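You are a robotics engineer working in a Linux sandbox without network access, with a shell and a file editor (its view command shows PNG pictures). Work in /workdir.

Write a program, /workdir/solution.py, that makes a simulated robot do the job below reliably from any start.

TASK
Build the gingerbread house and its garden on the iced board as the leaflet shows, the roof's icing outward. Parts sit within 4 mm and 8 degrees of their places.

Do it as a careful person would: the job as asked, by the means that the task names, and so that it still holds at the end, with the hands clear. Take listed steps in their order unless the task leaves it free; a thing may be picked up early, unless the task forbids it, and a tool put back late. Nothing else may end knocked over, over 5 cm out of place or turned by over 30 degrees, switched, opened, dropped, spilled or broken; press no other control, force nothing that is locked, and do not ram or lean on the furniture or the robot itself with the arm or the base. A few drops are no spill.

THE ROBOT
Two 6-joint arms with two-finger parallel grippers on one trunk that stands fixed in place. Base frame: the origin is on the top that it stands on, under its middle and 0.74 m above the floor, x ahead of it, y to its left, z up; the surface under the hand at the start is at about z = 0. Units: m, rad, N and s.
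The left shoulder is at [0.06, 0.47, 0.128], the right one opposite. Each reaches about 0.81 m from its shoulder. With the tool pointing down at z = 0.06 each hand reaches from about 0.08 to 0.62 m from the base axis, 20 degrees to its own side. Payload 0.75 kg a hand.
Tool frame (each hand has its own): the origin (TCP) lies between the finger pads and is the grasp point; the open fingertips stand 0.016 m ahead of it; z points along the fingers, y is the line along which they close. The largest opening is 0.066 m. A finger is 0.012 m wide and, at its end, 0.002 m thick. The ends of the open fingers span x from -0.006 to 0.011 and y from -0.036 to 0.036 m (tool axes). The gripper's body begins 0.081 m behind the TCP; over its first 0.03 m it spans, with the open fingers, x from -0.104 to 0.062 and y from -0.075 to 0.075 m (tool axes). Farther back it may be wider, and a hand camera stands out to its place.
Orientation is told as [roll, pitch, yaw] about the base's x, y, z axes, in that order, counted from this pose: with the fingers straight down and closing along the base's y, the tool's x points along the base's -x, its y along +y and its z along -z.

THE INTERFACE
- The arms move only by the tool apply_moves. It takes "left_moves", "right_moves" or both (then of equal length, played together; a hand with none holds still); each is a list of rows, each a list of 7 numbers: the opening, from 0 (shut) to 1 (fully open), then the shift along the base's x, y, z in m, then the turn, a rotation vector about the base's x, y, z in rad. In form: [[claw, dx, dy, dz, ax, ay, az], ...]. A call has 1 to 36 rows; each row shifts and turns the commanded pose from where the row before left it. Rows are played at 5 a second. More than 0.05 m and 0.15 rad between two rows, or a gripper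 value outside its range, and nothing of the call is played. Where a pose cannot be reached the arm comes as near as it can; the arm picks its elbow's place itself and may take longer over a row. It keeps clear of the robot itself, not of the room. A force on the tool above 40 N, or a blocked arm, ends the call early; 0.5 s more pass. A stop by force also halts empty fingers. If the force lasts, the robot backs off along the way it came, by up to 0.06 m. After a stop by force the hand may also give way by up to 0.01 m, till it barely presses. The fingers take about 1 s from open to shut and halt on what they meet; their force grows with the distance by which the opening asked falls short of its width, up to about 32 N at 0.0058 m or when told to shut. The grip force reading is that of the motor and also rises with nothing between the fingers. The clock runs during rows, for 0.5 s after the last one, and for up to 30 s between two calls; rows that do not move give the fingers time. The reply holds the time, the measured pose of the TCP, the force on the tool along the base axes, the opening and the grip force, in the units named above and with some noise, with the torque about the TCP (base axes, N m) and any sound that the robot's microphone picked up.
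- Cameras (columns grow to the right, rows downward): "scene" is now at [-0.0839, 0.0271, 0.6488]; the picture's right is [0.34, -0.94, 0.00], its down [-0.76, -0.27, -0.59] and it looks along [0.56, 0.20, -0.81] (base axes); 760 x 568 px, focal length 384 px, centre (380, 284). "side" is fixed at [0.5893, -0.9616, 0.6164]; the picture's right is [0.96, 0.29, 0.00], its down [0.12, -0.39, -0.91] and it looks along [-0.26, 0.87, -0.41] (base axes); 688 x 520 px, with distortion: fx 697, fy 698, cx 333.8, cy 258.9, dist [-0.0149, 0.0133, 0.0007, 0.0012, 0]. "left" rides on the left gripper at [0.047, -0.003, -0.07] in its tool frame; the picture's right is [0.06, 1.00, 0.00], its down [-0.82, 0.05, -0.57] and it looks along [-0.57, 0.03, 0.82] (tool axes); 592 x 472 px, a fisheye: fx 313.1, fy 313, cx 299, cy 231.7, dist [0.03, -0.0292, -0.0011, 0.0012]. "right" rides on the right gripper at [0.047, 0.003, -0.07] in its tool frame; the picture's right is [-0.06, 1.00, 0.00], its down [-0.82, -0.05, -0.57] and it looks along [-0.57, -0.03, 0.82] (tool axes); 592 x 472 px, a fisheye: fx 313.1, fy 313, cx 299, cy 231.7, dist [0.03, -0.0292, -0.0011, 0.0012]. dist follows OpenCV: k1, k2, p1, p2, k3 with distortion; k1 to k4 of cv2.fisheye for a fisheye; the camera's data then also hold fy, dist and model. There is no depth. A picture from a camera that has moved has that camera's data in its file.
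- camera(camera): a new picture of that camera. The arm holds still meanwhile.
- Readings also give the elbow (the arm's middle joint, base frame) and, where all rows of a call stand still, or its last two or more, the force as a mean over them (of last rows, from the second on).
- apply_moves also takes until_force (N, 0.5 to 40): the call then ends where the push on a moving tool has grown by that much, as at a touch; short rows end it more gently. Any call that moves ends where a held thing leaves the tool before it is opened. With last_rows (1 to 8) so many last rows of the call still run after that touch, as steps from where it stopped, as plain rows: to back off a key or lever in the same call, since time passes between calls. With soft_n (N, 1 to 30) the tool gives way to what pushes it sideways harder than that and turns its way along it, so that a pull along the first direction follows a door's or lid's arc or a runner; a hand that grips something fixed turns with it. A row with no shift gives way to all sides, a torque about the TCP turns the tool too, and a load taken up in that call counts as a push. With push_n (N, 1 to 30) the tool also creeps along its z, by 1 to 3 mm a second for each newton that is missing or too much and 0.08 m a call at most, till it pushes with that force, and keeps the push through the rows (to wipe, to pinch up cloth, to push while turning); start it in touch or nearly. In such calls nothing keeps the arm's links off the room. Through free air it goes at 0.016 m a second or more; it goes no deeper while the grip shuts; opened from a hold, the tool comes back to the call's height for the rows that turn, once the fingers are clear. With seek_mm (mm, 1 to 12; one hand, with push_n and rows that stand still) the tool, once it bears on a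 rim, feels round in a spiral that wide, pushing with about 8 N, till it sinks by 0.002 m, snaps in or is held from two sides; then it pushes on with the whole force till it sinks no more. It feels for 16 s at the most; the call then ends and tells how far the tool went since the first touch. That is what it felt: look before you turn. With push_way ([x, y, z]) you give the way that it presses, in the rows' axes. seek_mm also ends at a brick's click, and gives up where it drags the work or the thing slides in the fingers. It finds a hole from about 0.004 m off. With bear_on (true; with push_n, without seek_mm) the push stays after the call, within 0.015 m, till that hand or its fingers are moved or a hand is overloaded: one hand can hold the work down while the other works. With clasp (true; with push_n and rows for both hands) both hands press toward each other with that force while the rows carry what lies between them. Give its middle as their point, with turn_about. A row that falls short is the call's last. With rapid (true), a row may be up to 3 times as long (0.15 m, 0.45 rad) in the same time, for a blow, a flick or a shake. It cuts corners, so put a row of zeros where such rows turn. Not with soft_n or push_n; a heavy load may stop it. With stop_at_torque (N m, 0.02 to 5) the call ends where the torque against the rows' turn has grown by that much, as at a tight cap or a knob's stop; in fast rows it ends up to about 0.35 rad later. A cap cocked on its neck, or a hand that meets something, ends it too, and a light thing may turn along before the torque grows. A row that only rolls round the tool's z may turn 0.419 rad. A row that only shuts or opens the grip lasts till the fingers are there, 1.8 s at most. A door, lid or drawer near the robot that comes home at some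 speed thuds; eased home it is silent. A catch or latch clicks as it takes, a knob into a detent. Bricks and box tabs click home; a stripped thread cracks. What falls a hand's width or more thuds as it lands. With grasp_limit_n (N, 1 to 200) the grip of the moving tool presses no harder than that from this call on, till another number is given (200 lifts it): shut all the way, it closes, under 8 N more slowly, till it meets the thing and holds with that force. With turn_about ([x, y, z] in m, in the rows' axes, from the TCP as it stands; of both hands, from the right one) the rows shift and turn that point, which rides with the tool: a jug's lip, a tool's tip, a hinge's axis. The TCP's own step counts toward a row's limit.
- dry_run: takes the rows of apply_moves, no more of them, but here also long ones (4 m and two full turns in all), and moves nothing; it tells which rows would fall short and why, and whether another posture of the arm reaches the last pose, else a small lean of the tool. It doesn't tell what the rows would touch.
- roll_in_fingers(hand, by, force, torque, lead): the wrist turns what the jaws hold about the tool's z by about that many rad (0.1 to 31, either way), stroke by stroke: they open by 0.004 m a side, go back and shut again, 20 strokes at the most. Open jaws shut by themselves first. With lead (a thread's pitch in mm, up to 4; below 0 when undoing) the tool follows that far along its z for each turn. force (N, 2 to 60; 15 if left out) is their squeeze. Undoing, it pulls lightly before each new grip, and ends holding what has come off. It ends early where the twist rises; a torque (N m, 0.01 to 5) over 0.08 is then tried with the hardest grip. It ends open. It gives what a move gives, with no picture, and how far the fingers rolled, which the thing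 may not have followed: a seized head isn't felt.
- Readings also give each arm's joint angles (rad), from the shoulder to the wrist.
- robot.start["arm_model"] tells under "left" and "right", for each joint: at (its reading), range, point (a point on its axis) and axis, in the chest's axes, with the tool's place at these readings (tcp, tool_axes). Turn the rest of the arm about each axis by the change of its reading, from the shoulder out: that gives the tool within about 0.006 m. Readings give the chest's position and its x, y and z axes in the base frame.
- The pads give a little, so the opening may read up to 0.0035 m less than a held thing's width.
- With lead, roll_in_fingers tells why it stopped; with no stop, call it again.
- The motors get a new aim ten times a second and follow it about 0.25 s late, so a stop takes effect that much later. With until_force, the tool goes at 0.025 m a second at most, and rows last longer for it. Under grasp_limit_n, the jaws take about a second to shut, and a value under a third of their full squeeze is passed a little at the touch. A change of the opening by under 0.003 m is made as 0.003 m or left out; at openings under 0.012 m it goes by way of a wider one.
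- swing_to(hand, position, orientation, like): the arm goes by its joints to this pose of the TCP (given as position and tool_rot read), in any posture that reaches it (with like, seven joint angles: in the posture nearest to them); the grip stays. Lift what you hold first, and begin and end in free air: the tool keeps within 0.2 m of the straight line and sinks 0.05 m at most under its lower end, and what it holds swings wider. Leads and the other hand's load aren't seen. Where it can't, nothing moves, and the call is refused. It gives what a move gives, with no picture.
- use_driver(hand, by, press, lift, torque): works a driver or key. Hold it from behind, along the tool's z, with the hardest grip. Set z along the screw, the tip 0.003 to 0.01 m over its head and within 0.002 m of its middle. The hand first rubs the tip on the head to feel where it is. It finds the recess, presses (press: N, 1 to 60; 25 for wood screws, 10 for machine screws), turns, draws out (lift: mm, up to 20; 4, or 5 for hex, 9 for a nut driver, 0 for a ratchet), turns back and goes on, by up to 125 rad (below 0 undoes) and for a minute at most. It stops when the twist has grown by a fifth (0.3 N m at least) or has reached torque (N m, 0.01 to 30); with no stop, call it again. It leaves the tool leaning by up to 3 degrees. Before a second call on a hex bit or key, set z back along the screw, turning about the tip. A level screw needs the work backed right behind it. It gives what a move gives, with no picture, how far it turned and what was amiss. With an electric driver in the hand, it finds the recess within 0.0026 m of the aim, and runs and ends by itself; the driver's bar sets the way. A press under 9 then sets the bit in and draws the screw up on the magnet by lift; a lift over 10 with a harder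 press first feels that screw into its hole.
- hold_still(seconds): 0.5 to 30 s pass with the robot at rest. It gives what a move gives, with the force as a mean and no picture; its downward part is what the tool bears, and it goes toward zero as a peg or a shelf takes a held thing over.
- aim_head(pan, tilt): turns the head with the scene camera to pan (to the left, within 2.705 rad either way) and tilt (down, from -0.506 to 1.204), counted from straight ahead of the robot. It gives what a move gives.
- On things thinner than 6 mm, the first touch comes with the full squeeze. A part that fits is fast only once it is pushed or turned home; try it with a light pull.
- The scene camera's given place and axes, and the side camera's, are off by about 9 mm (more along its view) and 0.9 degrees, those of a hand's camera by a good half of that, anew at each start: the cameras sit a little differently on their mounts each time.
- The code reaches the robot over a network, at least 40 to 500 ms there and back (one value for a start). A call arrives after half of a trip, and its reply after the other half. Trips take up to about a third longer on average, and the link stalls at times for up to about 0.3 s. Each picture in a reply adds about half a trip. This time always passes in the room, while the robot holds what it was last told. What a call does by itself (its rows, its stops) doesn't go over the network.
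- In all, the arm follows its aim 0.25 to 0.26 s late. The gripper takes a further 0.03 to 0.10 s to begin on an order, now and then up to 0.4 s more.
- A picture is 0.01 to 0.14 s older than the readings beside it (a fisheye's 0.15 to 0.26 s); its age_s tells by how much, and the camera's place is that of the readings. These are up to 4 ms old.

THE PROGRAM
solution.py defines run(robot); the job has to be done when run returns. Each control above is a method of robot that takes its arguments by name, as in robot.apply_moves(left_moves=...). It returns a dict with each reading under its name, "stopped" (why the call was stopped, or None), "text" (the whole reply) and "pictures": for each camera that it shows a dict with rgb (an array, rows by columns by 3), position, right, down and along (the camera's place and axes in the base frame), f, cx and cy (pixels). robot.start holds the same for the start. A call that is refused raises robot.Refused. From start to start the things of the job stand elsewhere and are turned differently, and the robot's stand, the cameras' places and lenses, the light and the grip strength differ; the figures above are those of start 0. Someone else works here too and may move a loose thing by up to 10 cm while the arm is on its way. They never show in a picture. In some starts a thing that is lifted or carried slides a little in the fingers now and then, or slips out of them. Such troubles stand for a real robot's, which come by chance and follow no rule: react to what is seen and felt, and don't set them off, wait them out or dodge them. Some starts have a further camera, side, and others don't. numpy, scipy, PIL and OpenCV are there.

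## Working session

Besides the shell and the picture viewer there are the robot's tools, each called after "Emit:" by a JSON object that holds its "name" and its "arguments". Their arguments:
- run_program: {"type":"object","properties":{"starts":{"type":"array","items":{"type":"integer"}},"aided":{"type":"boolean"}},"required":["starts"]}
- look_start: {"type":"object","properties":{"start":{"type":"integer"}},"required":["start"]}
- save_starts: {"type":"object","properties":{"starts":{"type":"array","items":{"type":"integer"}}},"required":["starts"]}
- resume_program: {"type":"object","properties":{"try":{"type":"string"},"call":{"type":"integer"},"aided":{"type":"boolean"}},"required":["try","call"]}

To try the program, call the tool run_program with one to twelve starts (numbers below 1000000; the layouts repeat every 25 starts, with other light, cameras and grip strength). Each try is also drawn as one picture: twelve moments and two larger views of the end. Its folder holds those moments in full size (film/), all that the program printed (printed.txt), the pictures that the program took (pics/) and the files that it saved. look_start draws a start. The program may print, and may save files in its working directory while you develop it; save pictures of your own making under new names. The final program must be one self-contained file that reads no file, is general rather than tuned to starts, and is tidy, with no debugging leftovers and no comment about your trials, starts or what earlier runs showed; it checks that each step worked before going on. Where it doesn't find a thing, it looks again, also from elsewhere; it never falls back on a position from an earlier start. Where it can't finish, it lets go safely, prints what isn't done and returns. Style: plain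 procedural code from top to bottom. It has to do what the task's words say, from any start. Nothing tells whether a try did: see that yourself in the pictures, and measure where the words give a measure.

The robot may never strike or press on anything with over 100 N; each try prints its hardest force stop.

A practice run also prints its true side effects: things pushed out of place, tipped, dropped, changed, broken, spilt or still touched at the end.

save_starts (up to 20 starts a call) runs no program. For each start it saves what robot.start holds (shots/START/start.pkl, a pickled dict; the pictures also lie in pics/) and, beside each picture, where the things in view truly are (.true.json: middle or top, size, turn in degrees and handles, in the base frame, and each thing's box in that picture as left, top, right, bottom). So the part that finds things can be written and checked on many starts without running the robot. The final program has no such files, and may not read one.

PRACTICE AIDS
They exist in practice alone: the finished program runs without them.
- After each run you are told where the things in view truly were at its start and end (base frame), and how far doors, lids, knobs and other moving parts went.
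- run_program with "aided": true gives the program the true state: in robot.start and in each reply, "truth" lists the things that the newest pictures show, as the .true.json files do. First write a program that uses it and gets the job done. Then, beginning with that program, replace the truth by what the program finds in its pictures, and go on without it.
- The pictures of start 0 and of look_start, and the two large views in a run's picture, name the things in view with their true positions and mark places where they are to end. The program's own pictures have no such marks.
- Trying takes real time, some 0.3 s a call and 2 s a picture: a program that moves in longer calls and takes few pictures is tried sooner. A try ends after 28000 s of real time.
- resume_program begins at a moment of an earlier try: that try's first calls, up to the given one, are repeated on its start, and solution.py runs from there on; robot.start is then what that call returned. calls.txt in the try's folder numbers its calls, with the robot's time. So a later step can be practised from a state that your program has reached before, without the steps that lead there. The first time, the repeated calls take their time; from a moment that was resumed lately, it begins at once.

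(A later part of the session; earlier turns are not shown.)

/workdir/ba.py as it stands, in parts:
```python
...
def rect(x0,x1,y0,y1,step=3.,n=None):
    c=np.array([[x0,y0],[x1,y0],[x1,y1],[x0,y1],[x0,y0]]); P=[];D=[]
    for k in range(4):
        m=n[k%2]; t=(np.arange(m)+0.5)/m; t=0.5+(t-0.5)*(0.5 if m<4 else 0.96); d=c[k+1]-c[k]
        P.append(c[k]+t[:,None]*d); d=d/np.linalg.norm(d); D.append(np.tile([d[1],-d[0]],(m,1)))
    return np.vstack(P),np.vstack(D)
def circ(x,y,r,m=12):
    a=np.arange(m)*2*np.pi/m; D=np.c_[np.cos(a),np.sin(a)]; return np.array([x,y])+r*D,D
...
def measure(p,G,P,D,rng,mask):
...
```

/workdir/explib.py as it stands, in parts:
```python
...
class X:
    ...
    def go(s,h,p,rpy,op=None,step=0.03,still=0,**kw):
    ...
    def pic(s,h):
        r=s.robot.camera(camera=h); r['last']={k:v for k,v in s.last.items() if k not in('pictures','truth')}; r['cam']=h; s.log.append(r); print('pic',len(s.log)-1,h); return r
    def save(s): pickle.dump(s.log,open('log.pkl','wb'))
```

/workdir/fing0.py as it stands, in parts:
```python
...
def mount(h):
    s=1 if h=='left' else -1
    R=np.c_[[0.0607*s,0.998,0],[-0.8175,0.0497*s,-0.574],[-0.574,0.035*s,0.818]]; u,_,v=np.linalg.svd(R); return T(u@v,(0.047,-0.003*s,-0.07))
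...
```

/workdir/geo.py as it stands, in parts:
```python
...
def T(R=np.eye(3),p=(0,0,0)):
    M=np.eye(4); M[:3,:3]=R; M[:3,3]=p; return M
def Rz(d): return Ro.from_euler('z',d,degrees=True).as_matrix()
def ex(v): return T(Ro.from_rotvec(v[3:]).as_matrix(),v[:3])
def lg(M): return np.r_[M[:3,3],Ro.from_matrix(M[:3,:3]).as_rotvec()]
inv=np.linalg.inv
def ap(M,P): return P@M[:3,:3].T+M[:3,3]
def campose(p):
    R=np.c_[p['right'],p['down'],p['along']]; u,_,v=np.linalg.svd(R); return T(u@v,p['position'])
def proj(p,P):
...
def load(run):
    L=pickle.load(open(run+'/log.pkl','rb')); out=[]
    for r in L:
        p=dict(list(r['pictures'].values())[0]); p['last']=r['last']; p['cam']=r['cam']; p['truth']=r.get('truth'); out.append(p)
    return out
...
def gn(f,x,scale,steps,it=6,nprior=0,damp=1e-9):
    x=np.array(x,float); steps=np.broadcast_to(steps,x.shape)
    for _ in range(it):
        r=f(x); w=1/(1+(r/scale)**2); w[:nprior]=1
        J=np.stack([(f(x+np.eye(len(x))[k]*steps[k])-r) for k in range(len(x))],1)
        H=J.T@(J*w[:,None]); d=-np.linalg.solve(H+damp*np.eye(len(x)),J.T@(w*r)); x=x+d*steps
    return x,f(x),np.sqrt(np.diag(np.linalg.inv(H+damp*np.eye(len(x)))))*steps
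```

View /workdir/v/a.png

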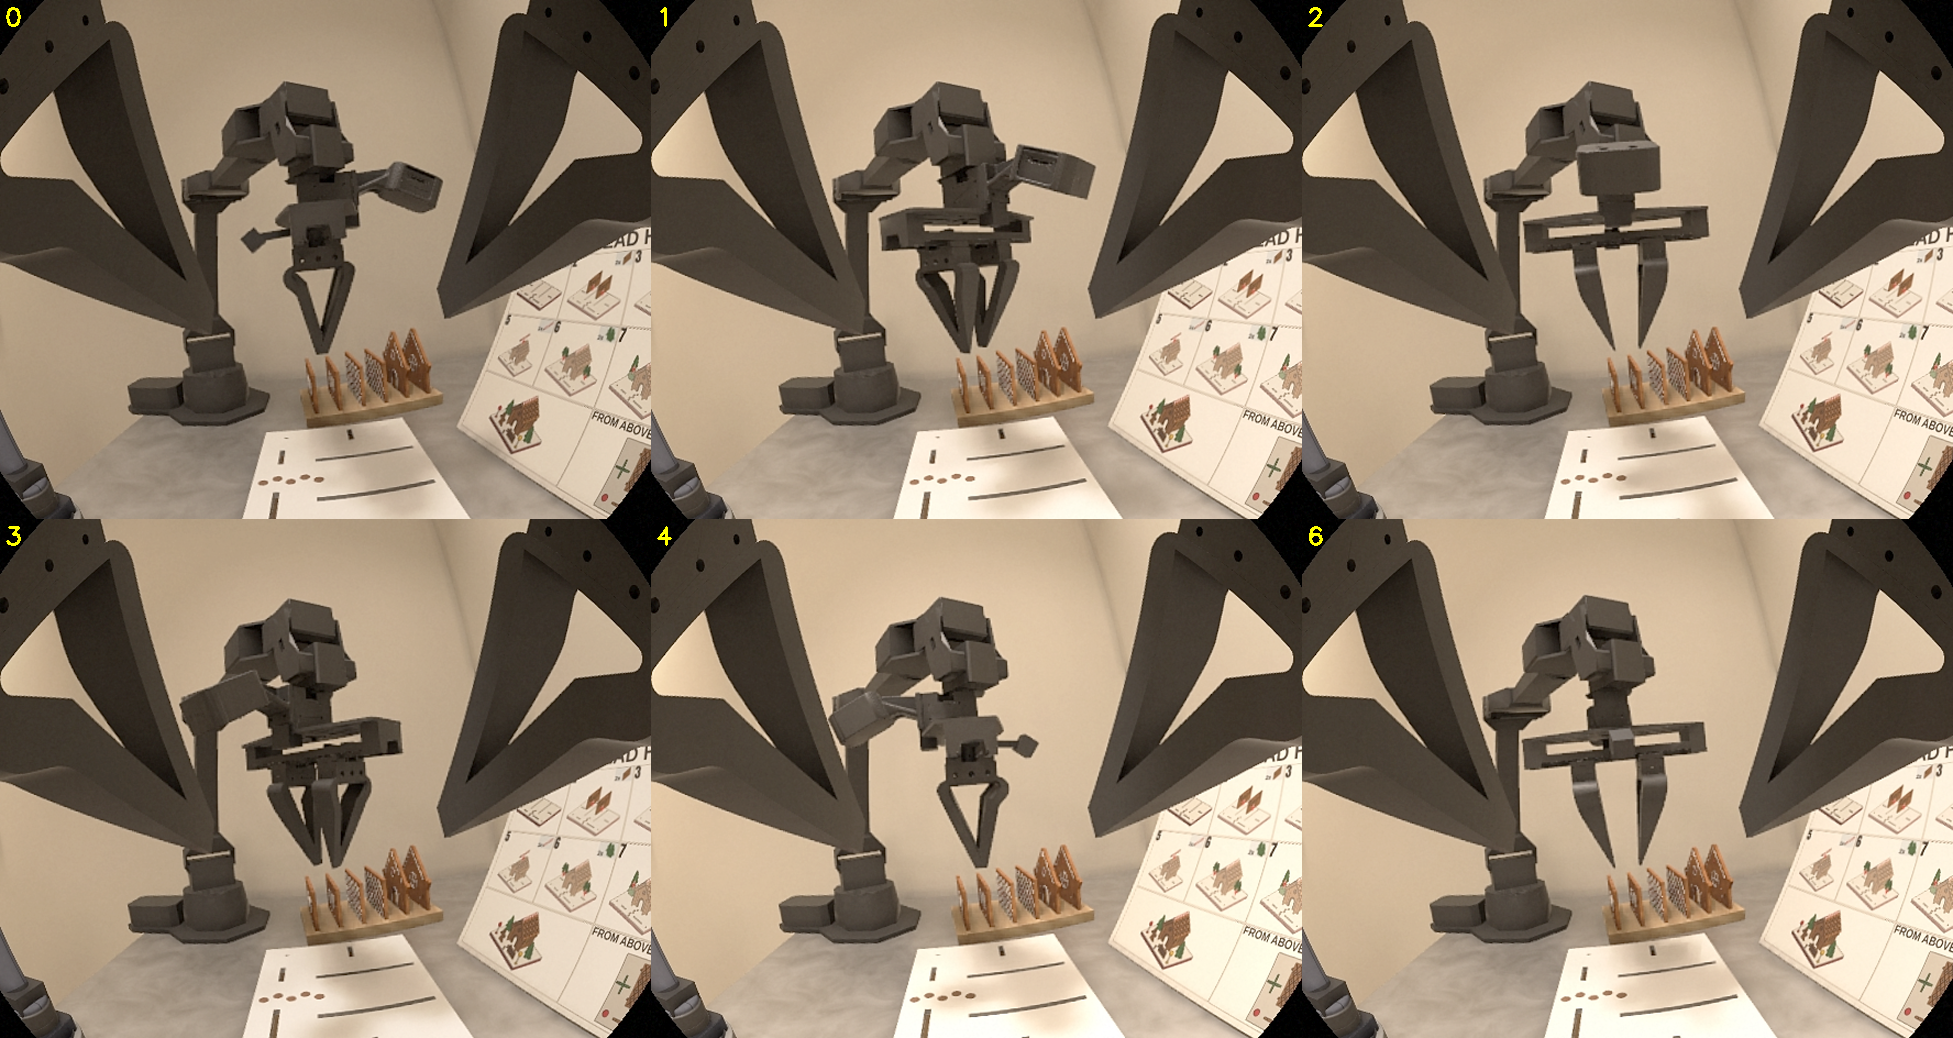

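```bash
cd /workdir; cat > fing1.py <<'EOF'
from geo import *
from fing0 import mount
from scipy.ndimage import gaussian_filter1d
np.set_printoptions(precision=2,suppress=True,linewidth=200)
# lines: far edge, tip, outer near edge, hole far, hole near
q0=np.array([ -2.5,0,-24,6.5,   15, 9,0,  9,1.5,21.5,20.5,   1.5,2.1,-17,7,  1.5,2.1,9.4,6.6],float)
def lines(q):
    return [((q[0],q[1],14),(q[2],q[3],-50),(-1,0,0),24,(0.03,0.97)),((q[0],q[1],q[4]),(q[5],q[6],q[4]),(0,-.5,1),8,(0.25,0.8)),((q[7],q[8],14),(q[9],q[10],-42),(1,1,0.3),20,(0.04,0.8)),
            ((q[11],q[12],-3.6),(q[13],q[14],-52),(-1,0,0),16,(0.1,0.95)),((q[15],q[16],-3.6),(q[17],q[18],-45),(1,0,0),10,(0.1,0.9))]
def model(q,gap):
    P=[];Tn=[];D=[];K=[]
    for k,(a,b,o,n,(t0,t1)) in enumerate(lines(q)):
        a=np.array(a);b=np.array(b); t=np.linspace(t0,t1,n)[:,None]; p=(a+t*(b-a))/1000+[0,gap/2,0]
        for s in (1,-1):
            m=np.array([1,s,1]); P.append(p*m); Tn.append(np.tile((b-a)*m/np.linalg.norm(b-a),(n,1))); D.append(np.tile(np.array(o)*m,(n,1))); K+= [k]*n
    return np.vstack(P),np.vstack(Tn),np.vstack(D),np.array(K)
def meas(p,M,q,rng):
    P,Tn,D,K=model(q,p['gap']); I=inv(M); u=proj(p,ap(I,P)); t=proj(p,ap(I,P+1e-4*Tn))-u; n=np.c_[t[:,1],-t[:,0]]; n/=np.linalg.norm(n,axis=1)[:,None]
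    n*=np.sign(np.sum(n*(proj(p,ap(I,P+1e-4*D))-u),1))[:,None]
    s=np.arange(-rng-3,rng+3.01,0.5); X=u[:,None]+s[None,:,None]*n[:,None]
    v=map_coordinates(p['G'],[X[...,1],X[...,0]],order=1,mode='nearest'); g=gaussian_filter1d(v,1.6,axis=1,order=1)*2
    inner=np.roll(v,5,1); outer=np.roll(v,-5,1)
    sc=g/(v+10)*np.where(K[:,None]<3,(inner<p['dark'])*(outer>p['dark']*0.9),(outer<p['dark']))*(abs(s)<=rng)*np.exp(-s**2/(2*rng**2))
    k=np.clip(np.argmax(sc,1),3,len(s)-4); i=np.arange(len(k)); good=sc[i,k]>0.025
    for _ in range(3): k=np.clip(k+(g[i,k+1]>g[i,k])-1*(g[i,k-1]>g[i,k]),3,len(s)-4)
    a,b,c=g[i,k-1],g[i,k],g[i,k+1]; off=s[k]+0.25*(a-c)/(a-2*b+c-1e-9)
    ok=good&(u[:,0]>3)&(u[:,0]<588)&(u[:,1]<468)
    if rng>6: ok&=K<3
    if p['gap']<0.03: ok&=K!=1
    return u+off[:,None]*n,n,ok
def res(p,M,q,m):
    y,n,ok=m; return np.sum((proj(p,ap(inv(M),model(q,p['gap'])[0][ok]))-y[ok])*n[ok],1)
groups=[]
for s in range(25):
    d=pickle.load(open(f'shots/{s}/start.pkl','rb'))
    for h in('left','right'): groups.append((h,[dict(d['pictures'][h],gap=0.066)]))
for s in (1,2):
    L=load(f'runs/006_start{s}')
    for i in (1,2,3,4): groups[2*s][1].append(dict(L[i],gap=[.066,.0495,.033,.0165,.006][i])); groups[2*s+1][1].append(dict(L[50+i],gap=[.066,.0495,.033,.0165,.006][i]))
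    print([L[i]['last']['left_finger_gap'] for i in range(6)])
for h,ps in groups:
    for p in ps: p['G']=p['rgb'].astype(float).mean(2); p['dark']=np.percentile(p['G'][250:330,0:80],40)*1.3+22
SD=np.array([.004]*3+[.007]*3); q=q0.copy(); V=np.zeros((len(groups),6))
def fitone(j,rngs):
    h,ps=groups[j]
    for rng in rngs:
        ms=[meas(p,mount(h)@ex(V[j]),q,rng) for p in ps]
        V[j],r,_=gn(lambda v:np.concatenate([v/SD*max(rng/6,.3)]+[res(p,mount(h)@ex(v),q,m) for p,m in zip(ps,ms)]),V[j],rng/5,1e-6,it=3,nprior=6)
    return ms,r
for it,rngs in enumerate([(50,40,25,15,10),(15,10,7),(7,5),(4,),(3,),(3,),(2,),(2,)]):
    H=np.eye(len(q))*0.3; g=(q-q0)*0.3; meds=[]
    for j,(h,ps) in enumerate(groups):
        ms,r=fitone(j,rngs); meds.append(np.median(abs(r[6:])))
        f=lambda x:np.concatenate([x[-6:]/SD*0.6]+[res(p,mount(h)@ex(x[-6:]),x[:-6],m) for p,m in zip(ps,ms)])
        x=np.r_[q,V[j]]; r=f(x); w=1/(1+(r/(rngs[-1]/5))**2); w[:6]=1
        J=np.stack([(f(x+np.eye(len(x))[k]*1e-6)-r)/1e-6 for k in range(len(x))],1); A=J.T@(J*w[:,None]); b=J.T@(w*r); n=len(q)
        S=A[:n,n:]@inv(A[n:,n:]); H+=A[:n,:n]-S@A[n:,:n]; g+=b[:n]-S@b[n:]
    q=q-np.linalg.solve(H,g); print(it,np.median(meds),np.max(meds),q)
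print('mean',V.mean(0)*1000,'sd',V.std(0)*1000,'max',abs(V).max(0)*1000); print((V[:6]*1000))
for l in lines(q): print(np.round(l[0],2),np.round(l[1],2))
pickle.dump((q,V),open('fing.pkl','wb'))
EOF
time python3 fing1.py
```

```text
[0.066, 0.0499, 0.0331, 0.0161, 0.006, 0.0]
[0.0659, 0.05, 0.0329, 0.0159, 0.0059, 0.0]
0 0.4702155969616866 0.8258500549955595 [ -1.35  -0.05 -25.06   6.69  15.57   8.74   0.03   9.11   2.22  20.49  25.71   1.5    2.1  -17.     7.     1.5    2.1    9.4    6.6 ]
1 0.1199574499648311 0.3763620574280696 [ -1.21  -0.07 -24.88   6.6   15.21   8.79   0.01   8.99   2.39  20.18  26.74   1.5    2.1  -17.     7.     1.5    2.1    9.4    6.6 ]
2 0.34622082943468324 0.5979296065234745 [ -1.52  -0.06 -25.06   6.54  15.16   8.94   0.01   8.68   2.39  19.92  26.5    1.78   1.94 -15.98   6.78   2.66   1.69   9.04   6.64]
3 0.13865314665265116 0.4086970808758278 [ -1.56  -0.07 -25.05   6.51  15.     9.02  -0.01   8.6    2.3   19.8   26.54   1.78   1.91 -15.86   6.76   2.59   1.75   9.35   6.48]
4 0.11949918055227382 0.3653577300028812 [ -1.58  -0.07 -25.05   6.5   15.02   8.99  -0.     8.58   2.33  19.79  26.56   1.76   1.91 -15.86   6.76   2.52   1.82   9.58   6.37]
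5 0.11475103673739817 0.3814753596899071 [ -1.59  -0.07 -25.07   6.5   15.06   9.    -0.     8.58   2.36  19.79  26.55   1.74   1.92 -15.88   6.77   2.45   1.88   9.76   6.3 ]
6 0.10701139914695193 0.35027618248428966 [ -1.61  -0.05 -25.06   6.49  15.07   9.01   0.01   8.56   2.39  19.8   26.52   1.72   1.93 -15.89   6.77   2.41   1.91   9.84   6.26]
7 0.11056354998959098 0.3406314752057313 [ -1.63  -0.05 -25.05   6.49  15.08   9.     0.02   8.56   2.39  19.8   26.51   1.71   1.93 -15.89   6.78   2.39   1.93   9.88   6.23]
mean [ 0.56  0.67 -0.79 -0.37  2.37  1.31] sd [2.62 2.55 5.63 4.75 5.84 5.53] max [ 5.91  6.14 13.47 10.95 16.39 15.12]
[[-1.65  4.84 -8.33 -5.74  0.66  1.93]
 [-1.53  1.9  -6.17 -2.94 -0.04  4.98]
 [ 1.54 -0.65  0.77  3.65 -0.34  5.67]
 [ 5.91 -1.63 -4.16  4.8   4.63  1.52]
 [-1.79  4.21 -3.99  1.07  6.66  2.04]
 [ 1.72  1.25 -0.48  9.21 -2.38  7.85]]
[-1.63 -0.05 14.  ] [-25.05   6.49 -50.  ]
[-1.63 -0.05 15.08] [ 9.    0.02 15.08]
[ 8.56  2.39 14.  ] [ 19.8   26.51 -42.  ]
[ 1.71  1.93 -3.6 ] [-15.89   6.78 -52.  ]
[ 2.39  1.93 -3.6 ] [  9.88   6.23 -45.  ]
real	0m10.884s
user	0m10.670s
sys	0m0.352s
```

```bash
cd /workdir; cat > kin0.py <<'EOF'
from geo import *
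from ba import rect,circ,measure
from fing0 import mount
import sys,json
np.set_printoptions(precision=2,suppress=True,linewidth=200)
R0=np.diag([-1.,1,-1])
def board():
    it=[rect(s*43-3.7,s*43+3.7,-31.2,95.2,n=(3,30)) for s in(-1,1)]+[rect(s*107-17.2,s*107+17.2,16.3,23.7,n=(10,3)) for s in(-1,1)]+[rect(-77.2,-38.8,-78.7,-71.3,n=(10,3)),rect(24.3,91.7,-78.7,-71.3,n=(16,3))]
    it+=[circ(4*(-1)**k,-28-16*k,5.95) for k in range(5)]
    P=np.vstack([i[0] for i in it]); D=np.vstack([i[1] for i in it])
    return np.c_[P/1000,0*P[:,0]],np.c_[D,0*P[:,0]]
if __name__=='__main__':
  q,V=pickle.load(open('fing.pkl','rb')); P,D=board()
  for s,B in ((1,T(Rz(-88),(0.327,0.157,0.016))),(2,T(Rz(-89),(0.289,0.166,0.016)))):
    L=load(f'runs/006_start{s}')[4:50]; G=[p['rgb'].astype(float).mean(2) for p in L]
    mask=cv2.dilate((np.median(np.array(G[2:]),0)<70).astype(np.uint8),np.ones((9,9)))
    out=[]; corr=np.eye(4); rs=np.random.RandomState(0)
    for i,p in enumerate(L):
        if i==1: continue
        C0=campose(p)@ex(V[2*s]); best=None
        for tr in range(25):
            m=inv(C0)@ex(rs.randn(6)*[.007,.007,.003,.01,.01,.02]*(tr>0))@corr@B if 0 else inv(C0)@corr@B@ex(rs.randn(6)*[.007,.007,.003,.01,.01,.02]*(tr>0))
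            for rng in (25,15,8,5,3,2):
                p['_n']=m[:3,2]; y,n,ok=measure(p,G[i],ap(m,P),D@m[:3,:3].T,rng,mask)
                x,r,sd=gn(lambda v:np.r_[v/[.01,.01,.01,.05,.05,.05]*rng/3,np.sum((proj(p,ap(m@ex(v),P[ok]))-y[ok])*n[ok],1)-0.1],np.zeros(6),rng/4,1e-6,it=2,nprior=6); m=m@ex(x)
            sc=np.sum(abs(r)<0.6)
            if best is None or sc>best[0]: best=(sc,m,ok.sum(),sd)
            if sc>0.88*ok.sum() and sc>90: break
        m=best[1]; corr=C0@m@inv(B); C=B@inv(m); Wt=C@inv(mount('left')@ex(V[2*s])); l=p['last']; W=campose(p)@inv(mount('left'))
        qq=np.array(l['left_joint angles'])[[0,1,3,4,5,6]]
        print(i,best[0],best[2],qq,(Wt[:3,3]-W[:3,3])*1000,np.degrees(Ro.from_matrix(Wt[:3,:3]@W[:3,:3].T).as_rotvec()))
        out.append((qq,W,Wt,best[0]/best[2],l))
    pickle.dump(out,open(f'kin{s}.pkl','wb'))
EOF
time python3 kin0.py | awk 'NR<=45 || NR%3==0'
```

```text
0 172 166 [ 0.93  0.23  1.84 -0.01  1.06  0.92] [ 0.84  1.17 -0.88] [0.11 0.01 6.3 ]
2 174 168 [0.84 0.3  1.68 0.19 1.24 0.78] [ 0.62  0.98 -1.  ] [1.25 0.37 6.15]
3 224 219 [ 0.94 -0.12  2.21 -0.01  0.63  1.42] [ 1.02  0.67 -1.01] [-1.12  1.89  5.86]
4 230 225 [0.82 0.43 1.43 0.15 1.35 1.83] [ 0.51  1.4  -0.67] [1.31 0.15 6.13]
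5 187 184 [ 1.06  0.41  1.4  -0.14  1.47  2.65] [ 0.91  1.39 -1.05] [ 0.2  -1.17  6.21]
6 232 227 [0.79 0.81 0.81 0.08 2.02 2.67] [ 0.82  1.74 -0.24] [ 2.73 -1.56  5.47]
7 229 226 [ 1.23  0.37  1.67 -0.46  1.39  2.48] [ 1.17  1.64 -0.93] [-1.48 -2.52  5.61]
8 244 238 [ 0.79 -0.14  2.02  0.23  0.98  1.02] [ 0.98  0.7  -0.83] [-0.2   2.1   5.93]
9 165 159 [ 0.76 -0.01  1.87  0.24  1.29  0.36] [ 0.42  0.99 -0.74] [1.   1.03 6.12]
10 223 221 [ 0.92  0.68  1.03 -0.09  1.89  0.  ] [ 0.58  1.29 -0.73] [ 1.36 -2.38  5.67]
11 196 193 [ 0.71  0.41  1.5   0.28  1.51 -0.72] [-0.31  0.9  -0.35] [2.33 0.25 5.88]
12 198 192 [ 0.52  0.1   1.98  0.52  1.06 -1.62] [-0.56  0.32 -0.6 ] [1.01 2.56 5.66]
13 189 183 [ 0.53  0.12  1.95  0.45  1.01 -2.13] [ 0.18  0.53 -0.55] [0.58 2.57 5.71]
14 192 193 [ 0.71  0.09  1.84  0.26  1.   -2.38] [ 0.39  0.82 -1.11] [0.05 2.26 5.87]
15 156 151 [ 0.69  0.38  1.42  0.08  1.5  -1.59] [ 0.35  1.23 -0.65] [1.24 0.05 6.24]
16 195 191 [ 1.07  0.36  1.61 -0.43  1.37 -0.32] [ 0.92  1.61 -0.97] [-1.49 -1.97  5.76]
17 216 210 [ 0.52  0.27  1.71  0.45  1.37 -0.34] [ 0.18  0.45 -0.62] [2.15 1.79 5.62]
18 222 217 [ 1.02  0.48  1.22 -0.09  1.78  0.99] [ 0.74  1.11 -0.83] [ 0.9  -2.16  5.89]
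19 257 265 [ 1.07  0.39  1.32 -0.22  1.72  1.07] [ 0.39  1.07 -0.87] [-0.02 -2.43  5.84]
20 202 198 [0.59 0.26 1.69 0.5  1.35 0.5 ] [ 0.54  0.82 -1.05] [2.14 2.14 5.51]
21 173 167 [0.68 0.17 1.76 0.4  1.35 0.6 ] [ 0.42  0.78 -0.79] [2.07 1.37 5.73]
22 189 183 [ 0.86  0.23  1.7  -0.    1.22  0.86] [ 0.67  1.02 -0.9 ] [ 0.24 -0.05  6.33]
23 188 183 [ 0.86  0.23  1.7  -0.    1.22  0.86] [ 0.68  1.21 -1.1 ] [ 0.26 -0.11  6.31]
24 185 180 [ 0.86  0.23  1.71 -0.    1.21  0.86] [ 0.74  0.92 -1.07] [ 0.23 -0.07  6.29]
25 183 177 [ 0.85  0.23  1.72 -0.    1.21  0.85] [ 0.79  1.14 -0.89] [ 0.25 -0.05  6.28]
26 182 176 [ 0.85  0.23  1.73 -0.    1.21  0.85] [ 0.72  0.82 -1.11] [ 0.26 -0.06  6.3 ]
27 179 174 [ 0.84  0.22  1.74 -0.    1.2   0.84] [ 0.7   1.14 -1.19] [ 0.27 -0.06  6.3 ]
28 181 175 [ 0.84  0.22  1.74 -0.    1.2   0.84] [ 0.6   1.24 -1.06] [ 0.26 -0.03  6.29]
29 183 177 [ 0.85  0.22  1.74 -0.    1.2   0.84] [ 0.78  1.01 -1.  ] [ 0.22 -0.03  6.29]
30 183 177 [ 0.85  0.22  1.72 -0.    1.2   0.85] [ 0.92  0.94 -0.97] [ 0.23 -0.03  6.31]
31 185 181 [ 0.85  0.22  1.72 -0.    1.21  0.85] [ 1.    1.19 -1.07] [0.21 0.03 6.3 ]
32 185 180 [ 0.86  0.23  1.7  -0.    1.21  0.86] [ 0.73  0.88 -1.05] [0.18 0.02 6.29]
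33 188 182 [ 0.87  0.24  1.7  -0.    1.21  0.86] [ 0.71  1.26 -1.02] [ 0.21 -0.05  6.32]
34 189 183 [ 0.87  0.24  1.69 -0.    1.22  0.87] [ 0.6   1.05 -1.02] [ 0.21 -0.1   6.31]
35 188 183 [ 0.87  0.25  1.68 -0.    1.22  0.87] [ 0.86  1.12 -1.11] [ 0.19 -0.01  6.3 ]
36 185 179 [ 0.87  0.26  1.67 -0.    1.22  0.86] [ 0.79  1.05 -1.11] [ 0.2  -0.05  6.3 ]
37 183 177 [ 0.86  0.27  1.66 -0.    1.22  0.86] [ 1.05  1.26 -1.13] [0.17 0.02 6.28]
38 177 171 [ 0.85  0.27  1.65 -0.    1.23  0.85] [ 0.94  1.01 -1.12] [0.17 0.03 6.28]
39 178 172 [ 0.85  0.27  1.65 -0.    1.23  0.85] [ 0.85  1.05 -1.19] [ 0.18 -0.01  6.29]
40 181 175 [ 0.86  0.27  1.65 -0.    1.23  0.86] [ 0.86  1.08 -0.86] [0.17 0.03 6.29]
41 181 175 [ 0.87  0.27  1.66 -0.    1.23  0.86] [ 0.71  1.13 -1.02] [ 0.23 -0.06  6.3 ]
42 186 180 [ 0.87  0.27  1.67 -0.    1.22  0.87] [ 1.04  1.08 -1.12] [ 0.27 -0.15  6.3 ]
43 189 183 [ 0.88  0.26  1.68 -0.    1.22  0.87] [ 0.81  1.2  -1.16] [ 0.28 -0.18  6.34]
44 191 186 [ 0.88  0.26  1.68 -0.    1.22  0.88] [ 0.37  1.17 -1.1 ] [ 0.24 -0.18  6.28]
45 195 189 [ 0.89  0.25  1.69 -0.    1.22  0.88] [ 0.89  1.09 -0.97] [ 0.22 -0.1   6.3 ]
3 211 211 [ 1.04 -0.21  2.3  -0.09  0.63  1.59] [ 2.77  1.84 -0.73] [0.97 0.18 1.33]
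6 221 226 [0.83 0.66 1.09 0.09 1.89 2.69] [2.53 3.9  1.84] [ 2.46 -0.64  1.41]
9 130 131 [ 0.82 -0.11  2.    0.24  1.26  0.42] [3.06 4.32 0.13] [1.55 0.97 1.21]
12 168 169 [ 0.55 -0.01  2.12  0.53  1.02 -1.61] [-2.01  1.74 -1.19] [1.44 1.3  0.51]
15 145 154 [ 0.73  0.26  1.59  0.09  1.44 -1.56] [1.54 3.95 0.78] [2.05 0.25 1.55]
18 185 199 [ 1.09  0.38  1.38 -0.07  1.72  1.06] [4.26 2.91 2.45] [ 1.77 -0.9   1.73]
21 129 130 [0.73 0.07 1.9  0.41 1.32 0.64] [ 0.92  3.67 -0.26] [2.01 0.74 0.75]
24 164 163 [ 0.93  0.14  1.84 -0.01  1.17  0.93] [2.78 3.14 0.51] [ 1.34 -0.15  1.42]
27 161 165 [ 0.91  0.12  1.87 -0.01  1.16  0.91] [ 3.06  3.01 -0.01] [1.41 0.01 1.48]
30 169 165 [ 0.92  0.12  1.86 -0.01  1.17  0.92] [2.73 3.42 0.14] [ 1.38 -0.11  1.45]
33 165 164 [ 0.93  0.14  1.83 -0.01  1.18  0.94] [2.9  3.34 0.46] [ 1.36 -0.18  1.48]
36 160 163 [ 0.93  0.16  1.81 -0.01  1.18  0.93] [2.18 3.16 0.48] [ 1.39 -0.17  1.43]
39 151 155 [ 0.92  0.17  1.79 -0.01  1.19  0.92] [2.47 3.19 0.51] [ 1.43 -0.45  1.51]
42 159 161 [ 0.94  0.17  1.8  -0.01  1.18  0.94] [2.69 3.37 0.35] [ 1.4  -0.26  1.49]
45 175 177 [ 0.95  0.16  1.82 -0.01  1.18  0.95] [2.98 3.41 0.48] [ 1.38 -0.08  1.5 ]
real	0m6.322s
user	0m6.159s
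sys	0m0.342s
```

```bash
cd /workdir; cat > kin1.py <<'EOF'
from geo import *
np.set_printoptions(precision=2,suppress=True,linewidth=200)
def Ry(a): c,s=np.cos(a),np.sin(a); return np.array([[c,0,s],[0,1,0],[-s,0,c]])
def Rzz(a): c,s=np.cos(a),np.sin(a); return np.array([[c,-s,0],[s,c,0],[0,0,1]])
SG={'left':np.array([-1,1,1,-1,1,-1]),'right':np.ones(6)}
def fk(h,q,ee=0.2):
    q=q*SG[h]; R=Rzz(q[0]); p=np.array([0.06,0.47 if h=='left' else -0.47,0.128])
    R=R@Ry(q[1]); p=p+R@[0.06,0,0.3]; R=R@Ry(q[2]); p=p+R@[0,0,0.3]; R=R@Rzz(q[3])@Ry(q[4])@Rzz(q[5]); return T(R,p+R@[0,0,ee])
if __name__=='__main__':
  for s in (1,2):
    D=[d for d in pickle.load(open(f'kin{s}.pkl','rb')) if d[3]>0.85]
    E=np.array([lg(inv(fk('left',d[0]))@d[1]) for d in D])*1000; print('fk vs reading',E.mean(0),E.std(0))
    def model(x,d,m):
        q=d[0]; W=d[1]; dq=x[12:18]*m[0]; F=fk('left',q)
        r=np.hypot(F[0,3]-.06,F[1,3]-.47); dq=dq+m[1]*np.array([0,x[18]*r,x[19]*r,0,0,0])
        return ex(x[:6])@W@inv(F)@fk('left',q+dq)@ex(x[6:12])
    for m in ((0,0),(1,0),(1,1)):
        f=lambda x:np.concatenate([x/np.r_[.001,.001,.001,1e-4,1e-4,.01,.005,.005,.005,.1,.1,.1,[.03]*8]*.3]+[lg(inv(d[2])@model(x,d,m))*[1000,1000,1000,200,200,200] for d in D])
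        x,r,sd=gn(f,np.zeros(20),1,1e-6,nprior=20); r=r[20:].reshape(-1,6)
        print(m,x*1000); print('   rms mm / (0.29deg)',r[:20].std(0),r[20:].std(0))
EOF
python3 kin1.py
```

```text
fk vs reading [ 0.21 -0.4  -0.52  0.76 -1.3   0.54] [0.5  0.4  0.38 0.92 0.81 0.72]
(0, 0) [   0.83    0.64    0.16    0.17    0.1     1.66   -0.21   -0.11    1.13   -2.38   -0.73 -108.26    0.      0.      0.      0.      0.      0.      0.      0.  ]
   rms mm / (0.29deg) [0.19 0.24 0.23 0.58 0.8  0.09] [0.14 0.11 0.1  0.15 0.16 0.06]
(1, 0) [ -0.04  -0.39   0.02   0.03  -0.05   0.98  -0.18  -0.09   0.71   0.87  -2.92 -64.87  -3.16   2.13  -1.95  -0.69   4.79  41.18   0.     0.  ]
   rms mm / (0.29deg) [0.21 0.24 0.21 0.34 0.32 0.07] [0.14 0.12 0.09 0.1  0.16 0.06]
(1, 1) [ -0.04  -0.38   0.04   0.03  -0.05   1.03  -0.18  -0.09   0.72   0.88  -2.92 -64.86  -3.13   2.3   -1.67  -0.68   4.8   41.17  -0.15  -0.96]
   rms mm / (0.29deg) [0.21 0.24 0.21 0.34 0.32 0.07] [0.14 0.12 0.09 0.1  0.16 0.06]
fk vs reading [ 0.52 -0.34 -0.36 -0.03 -1.31  0.99] [0.56 0.43 0.32 0.77 0.8  0.87]
(0, 0) [  3.06   1.45   2.04   0.08  -0.02   6.14  -0.63   0.1    1.71 -23.76  -2.76 -19.9    0.     0.     0.     0.     0.     0.     0.     0.  ]
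   rms mm / (0.29deg) [0.8  1.39 1.73 4.12 3.82 1.34] [0.32 0.31 0.28 0.28 0.63 0.12]
(1, 0) [ -0.04  -0.89  -0.93  -0.05   0.07  -4.6   -0.14  -0.14  -0.09   2.69  -0.05 -21.36  -3.1    0.57  -5.16 -19.86  25.28  13.45   0.     0.  ]
   rms mm / (0.29deg) [0.36 0.43 0.44 0.45 0.83 0.17] [0.26 0.23 0.24 0.17 0.43 0.1 ]
(1, 1) [ -0.04  -0.88  -0.89  -0.05   0.07  -4.52  -0.14  -0.14  -0.11   2.7   -0.07 -21.32  -3.09   3.5   -6.83 -19.86  25.14  13.42  -7.25   4.34]
   rms mm / (0.29deg) [0.35 0.44 0.44 0.45 0.83 0.18] [0.25 0.23 0.24 0.17 0.43 0.1 ]
```

```bash
cd /workdir; cat > kin2.py <<'EOF'
from kin1 import *
import re
R0=np.diag([-1.,1,-1])
def ik(h,W,q0):
    x,r,_=gn(lambda q:lg(inv(W)@fk(h,q)),q0,1e3,1e-6,it=5,damp=1e-18); return x
np.set_printoptions(precision=1,suppress=True,linewidth=200)
for s in (1,):
  q=np.array([.8,.2,1.7,0,1.2,.8]); prev=None
  for ln in open(f'runs/006_start{s}/printed.txt'):
    if ln.startswith('left'):
        v=[np.array(a.replace(',',' ').split(),float) for a in re.findall(r'\[([^\]]*)\]',ln)]
        C=T(Ro.from_euler('xyz',v[1],degrees=True).as_matrix()@R0,v[0]); W=T(Ro.from_euler('xyz',v[3],degrees=True).as_matrix()@R0,v[2])
        qc=ik('left',C,q); q=ik('left',W,qc)
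        if prev is not None: print('dcmd',np.clip((qc-prev)*1000,-99,99),' err',(q-qc)*1000,v[4])
        prev=qc
EOF
python3 kin2.py
```

```text
dcmd [  0.  99.  99.   0. -99.  -0.]  err [  3.  -12.6   6.7  -5.5  -2.1   2.2] [ 1.6 -0.6  3.7]
dcmd [-0.  0. -0. -0.  0.  0.]  err [  2.5 -12.6   9.2  -4.   -3.6   0.9] [ 0.4 -2.3  3.2]
dcmd [ 0. -0.  0.  0.  0.  0.]  err [  2.9 -11.5   9.5  -3.6  -2.6   1.1] [ 0.7 -0.7  4.2]
dcmd [-0.  0. -0. -0.  0. -0.]  err [  2.5 -10.8  10.8  -6.4  -4.2   2.1] [ 0.4 -0.1  2. ]
dcmd [ 0.  0. -0.  0.  0.  0.]  err [  2.4 -10.1  11.3  -4.8  -4.3   1.2] [-0.8  1.4  1.9]
dcmd [-0. -0.  0. -0.  0. -0.]  err [ 2.1 -9.3 10.4 -3.2 -3.2  0.1] [-2.9  2.6  0.7]
dcmd [-85.1  75.6 -99.   99.   99.  -99. ]  err [  5.2 -13.5  22.7  -8.2  -8.5   4. ] [-7.8  6.8 -1.6]
dcmd [ 99. -99.  99. -99. -99.  99.]  err [  2.4   7.8   2.6 -14.4   6.1  11.7] [ 6.6 -7.8  0.4]
dcmd [-99.  99. -99.  99.  99.  99.]  err [  7.9  -4.   15.2 -15.7  -3.6   6.1] [-9.4  9.1 -1.8]
dcmd [ 99.  -48.6 -21.  -99.   99.   99. ]  err [ 1.1 21.6  3.9 -5.3 11.  -5.8] [-0.8  3.5 -4.9]
dcmd [-99.   99.  -99.   99.   99.    9.5]  err [  4.9   9.7  -4.1 -13.   19.    0.9] [-14.1  13.8  -3.1]
dcmd [ 99. -99.  99. -99. -99. -99.]  err [ 5.  22.  -5.1 -7.4 19.3  2. ] [  4.6 -13.5  -2.3]
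dcmd [-99. -99.  99.  99. -99. -99.]  err [ 11.1   1.3   2.8 -15.7  -8.9  16.4] [ 6.  -7.9  0.7]
dcmd [-15.3  99.  -99.   -4.7  99.  -99. ]  err [ -4.4 -16.5  19.8   4.3  -3.9   2.6] [-6.2  5.8 -3.1]
dcmd [ 99.  99. -99. -99.  99. -99.]  err [ -2.  -15.5  33.6  10.5 -16.1   6.2] [-10.1  12.5  -2.6]
dcmd [-99. -99.  99.  99. -99. -99.]  err [-7.  17.5  4.5 11.1  3.9  1.7] [10.9 -9.6  0. ]
dcmd [-99. -99.  99.  99. -99. -99.]  err [ -4.7  17.8 -12.1   3.9  27.3  -2.4] [ 7.5 -4.8 -1.7]
dcmd [ 12.2  32.5 -39.2 -64.2 -69.5 -99. ]  err [-7.   0.8 -3.1 -3.  39.7  2. ] [-6.4  5.2 -0.1]
dcmd [ 99.  -51.8 -99.  -99.  -10.4 -99. ]  err [-4.1 28.  -9.7  0.2 43.3  0.8] [ 1.8 -0.3 -5.2]
dcmd [-16.5  99.  -99.  -99.   99.   99. ]  err [-5.1  4.2 -1.9 11.  22.7 -7.9] [-9.6  7.3 -2.3]
dcmd [ 99.   -5.9  99.  -99.  -99.   99. ]  err [ -5.7 -12.3  11.4  14.5  -3.2 -16.7] [-3.9  5.7  1.1]
dcmd [-99.  -99.   99.   99.   -3.8 -39.4]  err [-3.2  9.2  0.6  1.7  4.5  2.1] [ 7.2 -4.2 -1.7]
dcmd [ 99.  99. -99. -99.  99.  99.]  err [ -0.3 -15.2  24.4  -2.   -5.2  -9.2] [-7.  12.4 -3.1]
dcmd [ 49.9 -99.   99.  -99.  -75.   82.1]  err [-1.5 12.9  0.3 -0.7  3.8 -8.9] [  6.  -10.1  -0.3]
dcmd [-99. -99.  99.  99. -99. -99.]  err [-0.5 -8.3  7.7 -6.3 -3.4  4.1] [ 5.  -3.3  2.6]
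dcmd [ 90.1 -98.4  76.  -99.    6.9  99. ]  err [-2.   6.4  3.5 -4.9 -9.   3. ] [ 9.1 -6.9 -2.3]
dcmd [ 99.   77.2 -79.  -99.  -99.   99. ]  err [ -1.3 -13.3  17.7  -2.    3.2  -4.1] [-5.5  7.6 -0.1]
dcmd [-4.8 -7.  10.2 -0.  -3.2 -4.8]  err [ 3.5 -6.1  7.1 -2.2  4.1  0.8] [ 2.2 -3.9  2.3]
dcmd [-4.8 -7.  10.1  0.  -3.2 -4.8]  err [ 5.2  0.1  4.8 -2.1  2.6  2.4] [ 5.3 -7.9  2.1]
dcmd [-4.9 -6.9 10.  -0.  -3.1 -4.9]  err [ 5.   7.4  1.6 -3.   4.9  4.3] [ 7.9 -8.8 -0.1]
dcmd [-4.9 -6.9  9.9  0.  -3.  -4.9]  err [ 4.8 10.2  2.2 -2.9  3.8  4. ] [ 7.7 -9.8  0.5]
dcmd [-5.  -6.8  9.8 -0.  -3.  -5. ]  err [ 3.6  9.1  2.8 -3.   4.3  2.9] [ 7.9 -9.8 -0.6]
dcmd [ 5.   6.8 -9.8 -0.   3.   5. ]  err [-1.4 -0.7 16.2 -3.   0.7 -2.1] [ 1.7 -0.9 -2.3]
dcmd [ 4.9  6.9 -9.9  0.   3.   4.9]  err [-2.1 -7.5 21.6 -3.3 -2.8 -4.5] [-4.4  5.7 -3.1]
dcmd [  4.9   6.9 -10.    0.    3.1   4.9]  err [ -3.8 -14.2  20.5  -2.5  -3.7  -6.4] [-6.2  7.8 -1.8]
dcmd [  4.8   7.  -10.1  -0.    3.2   4.8]  err [ -3.7 -14.3  21.8  -2.5  -4.9  -6.3] [-6.6  8.5 -2. ]
dcmd [  4.8   7.  -10.2   0.    3.2   4.8]  err [ -3.9 -15.4  20.7  -3.9  -3.8  -6. ] [-7.2  8.2 -1.9]
dcmd [  4.7   7.  -10.3  -0.    3.3   4.7]  err [ -4.3 -14.6  20.4  -3.8  -4.2  -6.5] [-6.1  8.3 -2.4]
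dcmd [  4.7   7.1 -10.4   0.    3.3   4.7]  err [ -2.6 -16.3  23.5  -3.8  -5.7  -4.7] [-6.   8.6 -1.4]
dcmd [-5.5  6.  -8.8 -0.   2.9 -5.5]  err [  3.4 -13.6  21.9  -3.8  -6.7   1.3] [-7.1  8.  -1.4]
dcmd [-5.5  6.  -8.9  0.   2.9 -5.5]  err [  3.3 -12.2  18.   -2.4  -3.2   0.6] [-6.3  7.5 -1.7]
dcmd [-5.4  6.1 -9.   0.   3.  -5.4]  err [  4.5 -12.4  19.9  -3.8  -6.    2.4] [-8.4  8.8 -2.4]
dcmd [-5.4  6.1 -9.2 -0.   3.  -5.4]  err [  3.1 -13.   20.9  -3.8  -6.3   2.7] [-6.9  8.  -1.8]
dcmd [ 5.4 -6.1  9.2 -0.  -3.   5.4]  err [-2.2 -6.6 10.9 -3.8 -2.8 -2.7] [-2.6  2.5 -1.7]
dcmd [ 5.4 -6.1  9.   0.  -3.   5.4]  err [-0.8 -0.9  3.4 -3.8 -1.  -3. ] [ 5.  -4.9  1.2]
dcmd [ 5.5 -6.   8.9 -0.  -2.9  5.5]  err [-2.4  5.4  3.3 -3.   2.6 -4.9] [ 7.2 -7.   1.2]
dcmd [ 5.5 -6.   8.8  0.  -2.9  5.5]  err [-2.5 10.2  3.9 -3.7  3.6 -4.7] [ 8.2 -9.7 -0.9]
dcmd [ 5.6 -5.9  8.7 -0.  -2.8  5.6]  err [-2.1  8.9  5.1 -3.8  1.2 -4.3] [ 8.7 -9.8 -0.4]
dcmd [ 5.6 -5.9  8.6 -0.  -2.7  5.6]  err [-1.7  8.5  4.7 -2.3  3.1 -4.4] [  7.3 -10.1  -0.8]
dcmd [-99. -99.  99.   0.  99. -99.]  err [ 3.2  2.1  2.4 -2.  -1.2  1.2] [ 1.5 -1.2 -2.5]
```

```bash
cd /workdir; cat explib.py > solution.py; cat >> solution.py <<'EOF'
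def run(robot):
    x=X(robot)
    tr=sorted(robot.start['truth'],key=lambda t:t['centre'][0])
    def precise(h,p,rpy,op=None):
        c=np.array(p,float)
        for k in range(2):
            r=x.go(h,c,rpy,op=op); c=c+(np.array(p)-r[h+'_position'])
        x.go(h,c,rpy)
    x.go('right',[0.28,-0.25,0.28],[0,0,0])
    x.go('right',[0.28,-0.06,0.20],[0,-55,90])
    rack=[t for t in tr if t['centre'][1]>0.3]
    for k,i in enumerate((0,4,5,2)):
        t=rack[i]; c=t['centre']; top=t['foot_top_z'][1]; yaw=t['yaw']+180-6.3
        x.go('left',[c[0],c[1],0.21],[0,0,yaw],op=0.33)
        precise('left',[c[0],c[1],top+0.025],[0,0,yaw]); x.pic('left')
        p=x.cmd['left'][0]+[0,0,-0.03-0.006*(i>3)]; x.go('left',p,[0,0,yaw],step=0.01); x.pic('left')
        r=x.go('left',p,[0,0,yaw],op=0,still=4); print('grip',r['left_grip_force']); x.pic('left')
        x.go('left',p+[0,0,0.03],[0,0,yaw],step=0.01); x.pic('left')
        x.go('left',[c[0],c[1],0.28],[0,0,yaw]); 
        x.go('left',[0.28,0.10,0.23+0.02*(i>3)],[0,0,-6]); x.pic('left'); x.pic('right')
        x.go('left',[0.28,0.10,0.23+0.02*(i>3)],[0,0,-40]); x.pic('right')
        x.go('left',[0.28,0.10,0.23+0.02*(i>3)],[0,0,-100]);x.go('left',[0.28,0.10,0.23+0.02*(i>3)],[0,0,-186]); x.pic('right')
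        x.go('left',[0.28,0.10,0.23+0.02*(i>3)],[0,0,-90])
        x.go('left',[0.33,0.16,0.12+0.04*(i>3)],[0,0,-4]); x.pic('left')
        x.go('left',[0.10+0.02*k,0.22,0.2],[0,0,0]); x.go('left',[0.10+0.02*k,0.22,0.14],[0,0,0]); r=x.go('left',[0.10+0.02*k,0.22,0.14],[0,0,0],op=1,still=4); print([l for l in r['text'].split('\n') if 'sound' in l or 'hear' in l])
        x.go('left',[0.10+0.02*k,0.22,0.22],[0,0,0])
    x.go('right',[0.28,-0.2,0.25],[0,0,0])
    x.go('left',[0.28,0.11,0.20],[0,-55,-96],op=1)
    names=['gingerbread man','gingerbread fence','lower tree half','pointed tree half','striped candy stick']
    for k,n in enumerate(names):
        t=[t for t in tr if t['name']==n][0]; c=t['centre']; top=t['foot_top_z'][1]; yaw=t['yaw']+180
        c=np.array(c)+[0,0.01*(k==2),0]
        x.go('right',[c[0],c[1],0.16],[0,0,yaw],op=0.4)
        precise('right',[c[0],c[1],top+0.025],[0,0,yaw]); x.pic('right')
        p=x.cmd['right'][0]+[0,0,-0.028+0.008*(k==4)]; x.go('right',p,[0,0,yaw],step=0.01)
        r=x.go('right',p,[0,0,yaw],op=0,still=4); print('grip',r['right_grip_force'])
        x.go('right',p+[0,0,0.03],[0,0,yaw],step=0.01); x.pic('right')
        x.go('right',[c[0],c[1],0.2],[0,0,yaw]); 
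        x.go('right',[0.28,0.03,0.2],[0,0,0]); x.pic('left')
        x.go('right',[0.28,0.03,0.2],[0,0,40]); x.pic('left')
        x.go('right',[0.28,0.03,0.2],[0,0,100]); x.go('right',[0.28,0.03,0.2],[0,0,180]); x.pic('left');x.go('right',[0.28,0.03,0.2],[0,0,90])
        x.go('right',[0.40,-0.08-0.04*k,0.14],[0,0,90]);x.go('right',[0.42,-0.05-0.04*k,0.07],[0,0,90]); x.go('right',[0.42,-0.05-0.04*k,0.07],[0,0,90],op=1,still=4); x.go('right',[0.40,-0.08-0.04*k,0.16],[0,0,90])
    x.save()
    print('.'*1500)
EOF
```

```text
(no output)
```

Emit:
{"name": "run_program", "arguments": {"starts": [1], "aided": true}}

```text
start 1: the program ran to its end; ended at 382 s after 222 calls; force stops 0; side effects: gb gable0 broken; picture: runs/008_start1/film.png
truly, at the start (base frame, m): iced house board middle [0.327, 0.157, 0.008], turned -88.0 degrees; gingerbread side wall middle [0.238, 0.461, 0.048], turned -101.0 degrees; gingerbread roof panel middle [0.317, 0.446, 0.05], turned -101.0 degrees; gingerbread door gable middle [0.395, 0.431, 0.07], turned -101.0 degrees; lower tree half middle [0.231, -0.088, 0.042], turned -87.0 degrees; pointed tree half middle [0.276, -0.085, 0.051], turned -87.0 degrees; gingerbread side wall middle [0.278, 0.454, 0.048], turned -101.0 degrees; gingerbread roof panel middle [0.356, 0.439, 0.05], turned -101.0 degrees; gingerbread window gable middle [0.435, 0.424, 0.07], turned -101.0 degrees; lower tree half middle [0.235, -0.171, 0.042], turned -87.0 degrees; pointed tree half middle [0.28, -0.169, 0.051], turned -87.0 degrees; gingerbread man middle [0.186, -0.088, 0.047], turned -87.0 degrees; gingerbread fence middle [0.19, -0.168, 0.034], turned -87.0 degrees; lollipop middle [0.452, 0.044, 0.009], turned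 -146.0 degrees; lollipop middle [0.186, -0.248, 0.009], turned -173.0 degrees; striped candy stick middle [0.138, -0.134, 0.03], turned -87.0 degrees
truly, at the end (base frame, m): iced house board middle [0.327, 0.157, 0.008], turned -88.0 degrees; gingerbread side wall middle [0.082, 0.309, 0.002], turned 179.0 degrees; gingerbread roof panel middle [0.154, 0.221, 0.042], turned -174.0 degrees; gingerbread door gable middle [0.079, 0.277, 0.007], turned -171.0 degrees; lower tree half middle [0.216, -0.09, 0.041], turned -86.0 degrees; pointed tree half middle [0.259, -0.087, 0.05], turned -86.0 degrees; gingerbread side wall middle [0.275, 0.454, 0.048], turned -101.0 degrees; gingerbread roof panel middle [0.353, 0.439, 0.05], turned -101.0 degrees; gingerbread window gable middle [0.148, 0.151, 0.003], turned -172.0 degrees; lower tree half middle [0.222, -0.173, 0.041], turned -86.0 degrees; pointed tree half middle [0.264, -0.17, 0.05], turned -86.0 degrees; gingerbread man middle [0.405, -0.062, 0.035], turned -172.0 degrees; gingerbread fence middle [0.179, -0.171, 0.034], turned -86.0 degrees; lollipop middle [0.452, 0.044, 0.009], turned -146.0 degrees; lollipop middle [0.185, -0.25, 0.009], turned -171.0 degrees; striped candy stick middle [0.13, -0.126, 0.03], turned -86.0 degrees
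, -15.7, -6.5] 0.0 359.6 None
pic 58 left
right [0.28 0.03 0.2 ] [ 0.  0. 40.] -> [0.2726, 0.0215, 0.1879] [ -0.9  -1.3 -40.9] [8.6, 22.2, 6.3] 0.0 362.1 None
pic 59 left
right [0.28 0.03 0.2 ] [  0.   0. 100.] -> [0.2728, 0.0206, 0.1915] [-0.4  0.7 18.9] [5.9, 15.5, 4.7] 0.0 365.1 None
right [0.28 0.03 0.2 ] [  0.   0. 180.] -> [0.273, 0.0201, 0.2003] [ 1.7  0.3 99.2] [-5.2, -10.8, -4.0] 0.0 368.3 None
pic 60 left
right [0.28 0.03 0.2 ] [ 0.  0. 90.] -> [0.2744, 0.0209, 0.1914] [-0.6  0.7  9.4] [3.8, 6.1, -0.3] 0.0 372.6 None
right [ 0.4  -0.24  0.14] [ 0.  0. 90.] -> [0.3948, -0.2521, 0.1369] [0.2 1.1 9. ] [10.7, 6.9, 0.5] 0.0 375.7 None
right [ 0.42 -0.21  0.07] [ 0.  0. 90.] -> [0.4103, -0.2239, 0.0723] [0.4 0.6 9.3] [-6.2, -5.0, 0.4] 0.0 377.1 None
right [ 0.42 -0.21  0.07] [ 0.  0. 90.] -> [0.4113, -0.2228, 0.0726] [0.6 0.5 9.3] [-4.5, -2.2, 0.5] 0.066 379.8 None
right [ 0.4  -0.24  0.16] [ 0.  0. 90.] -> [0.3903, -0.2504, 0.1505] [0.2 1.5 9.2] [0.1, 1.5, -5.5] 0.066 381.4 None
.........................................................................................................................................................................................................................................................................................................................................................................................................................................................................................................................................................................................................................................................................................................................................................................................................................................................................................................................................................................................................................................................................................................................................................................................................................................................................................................................................................................................................................................................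...................................................................................................
```

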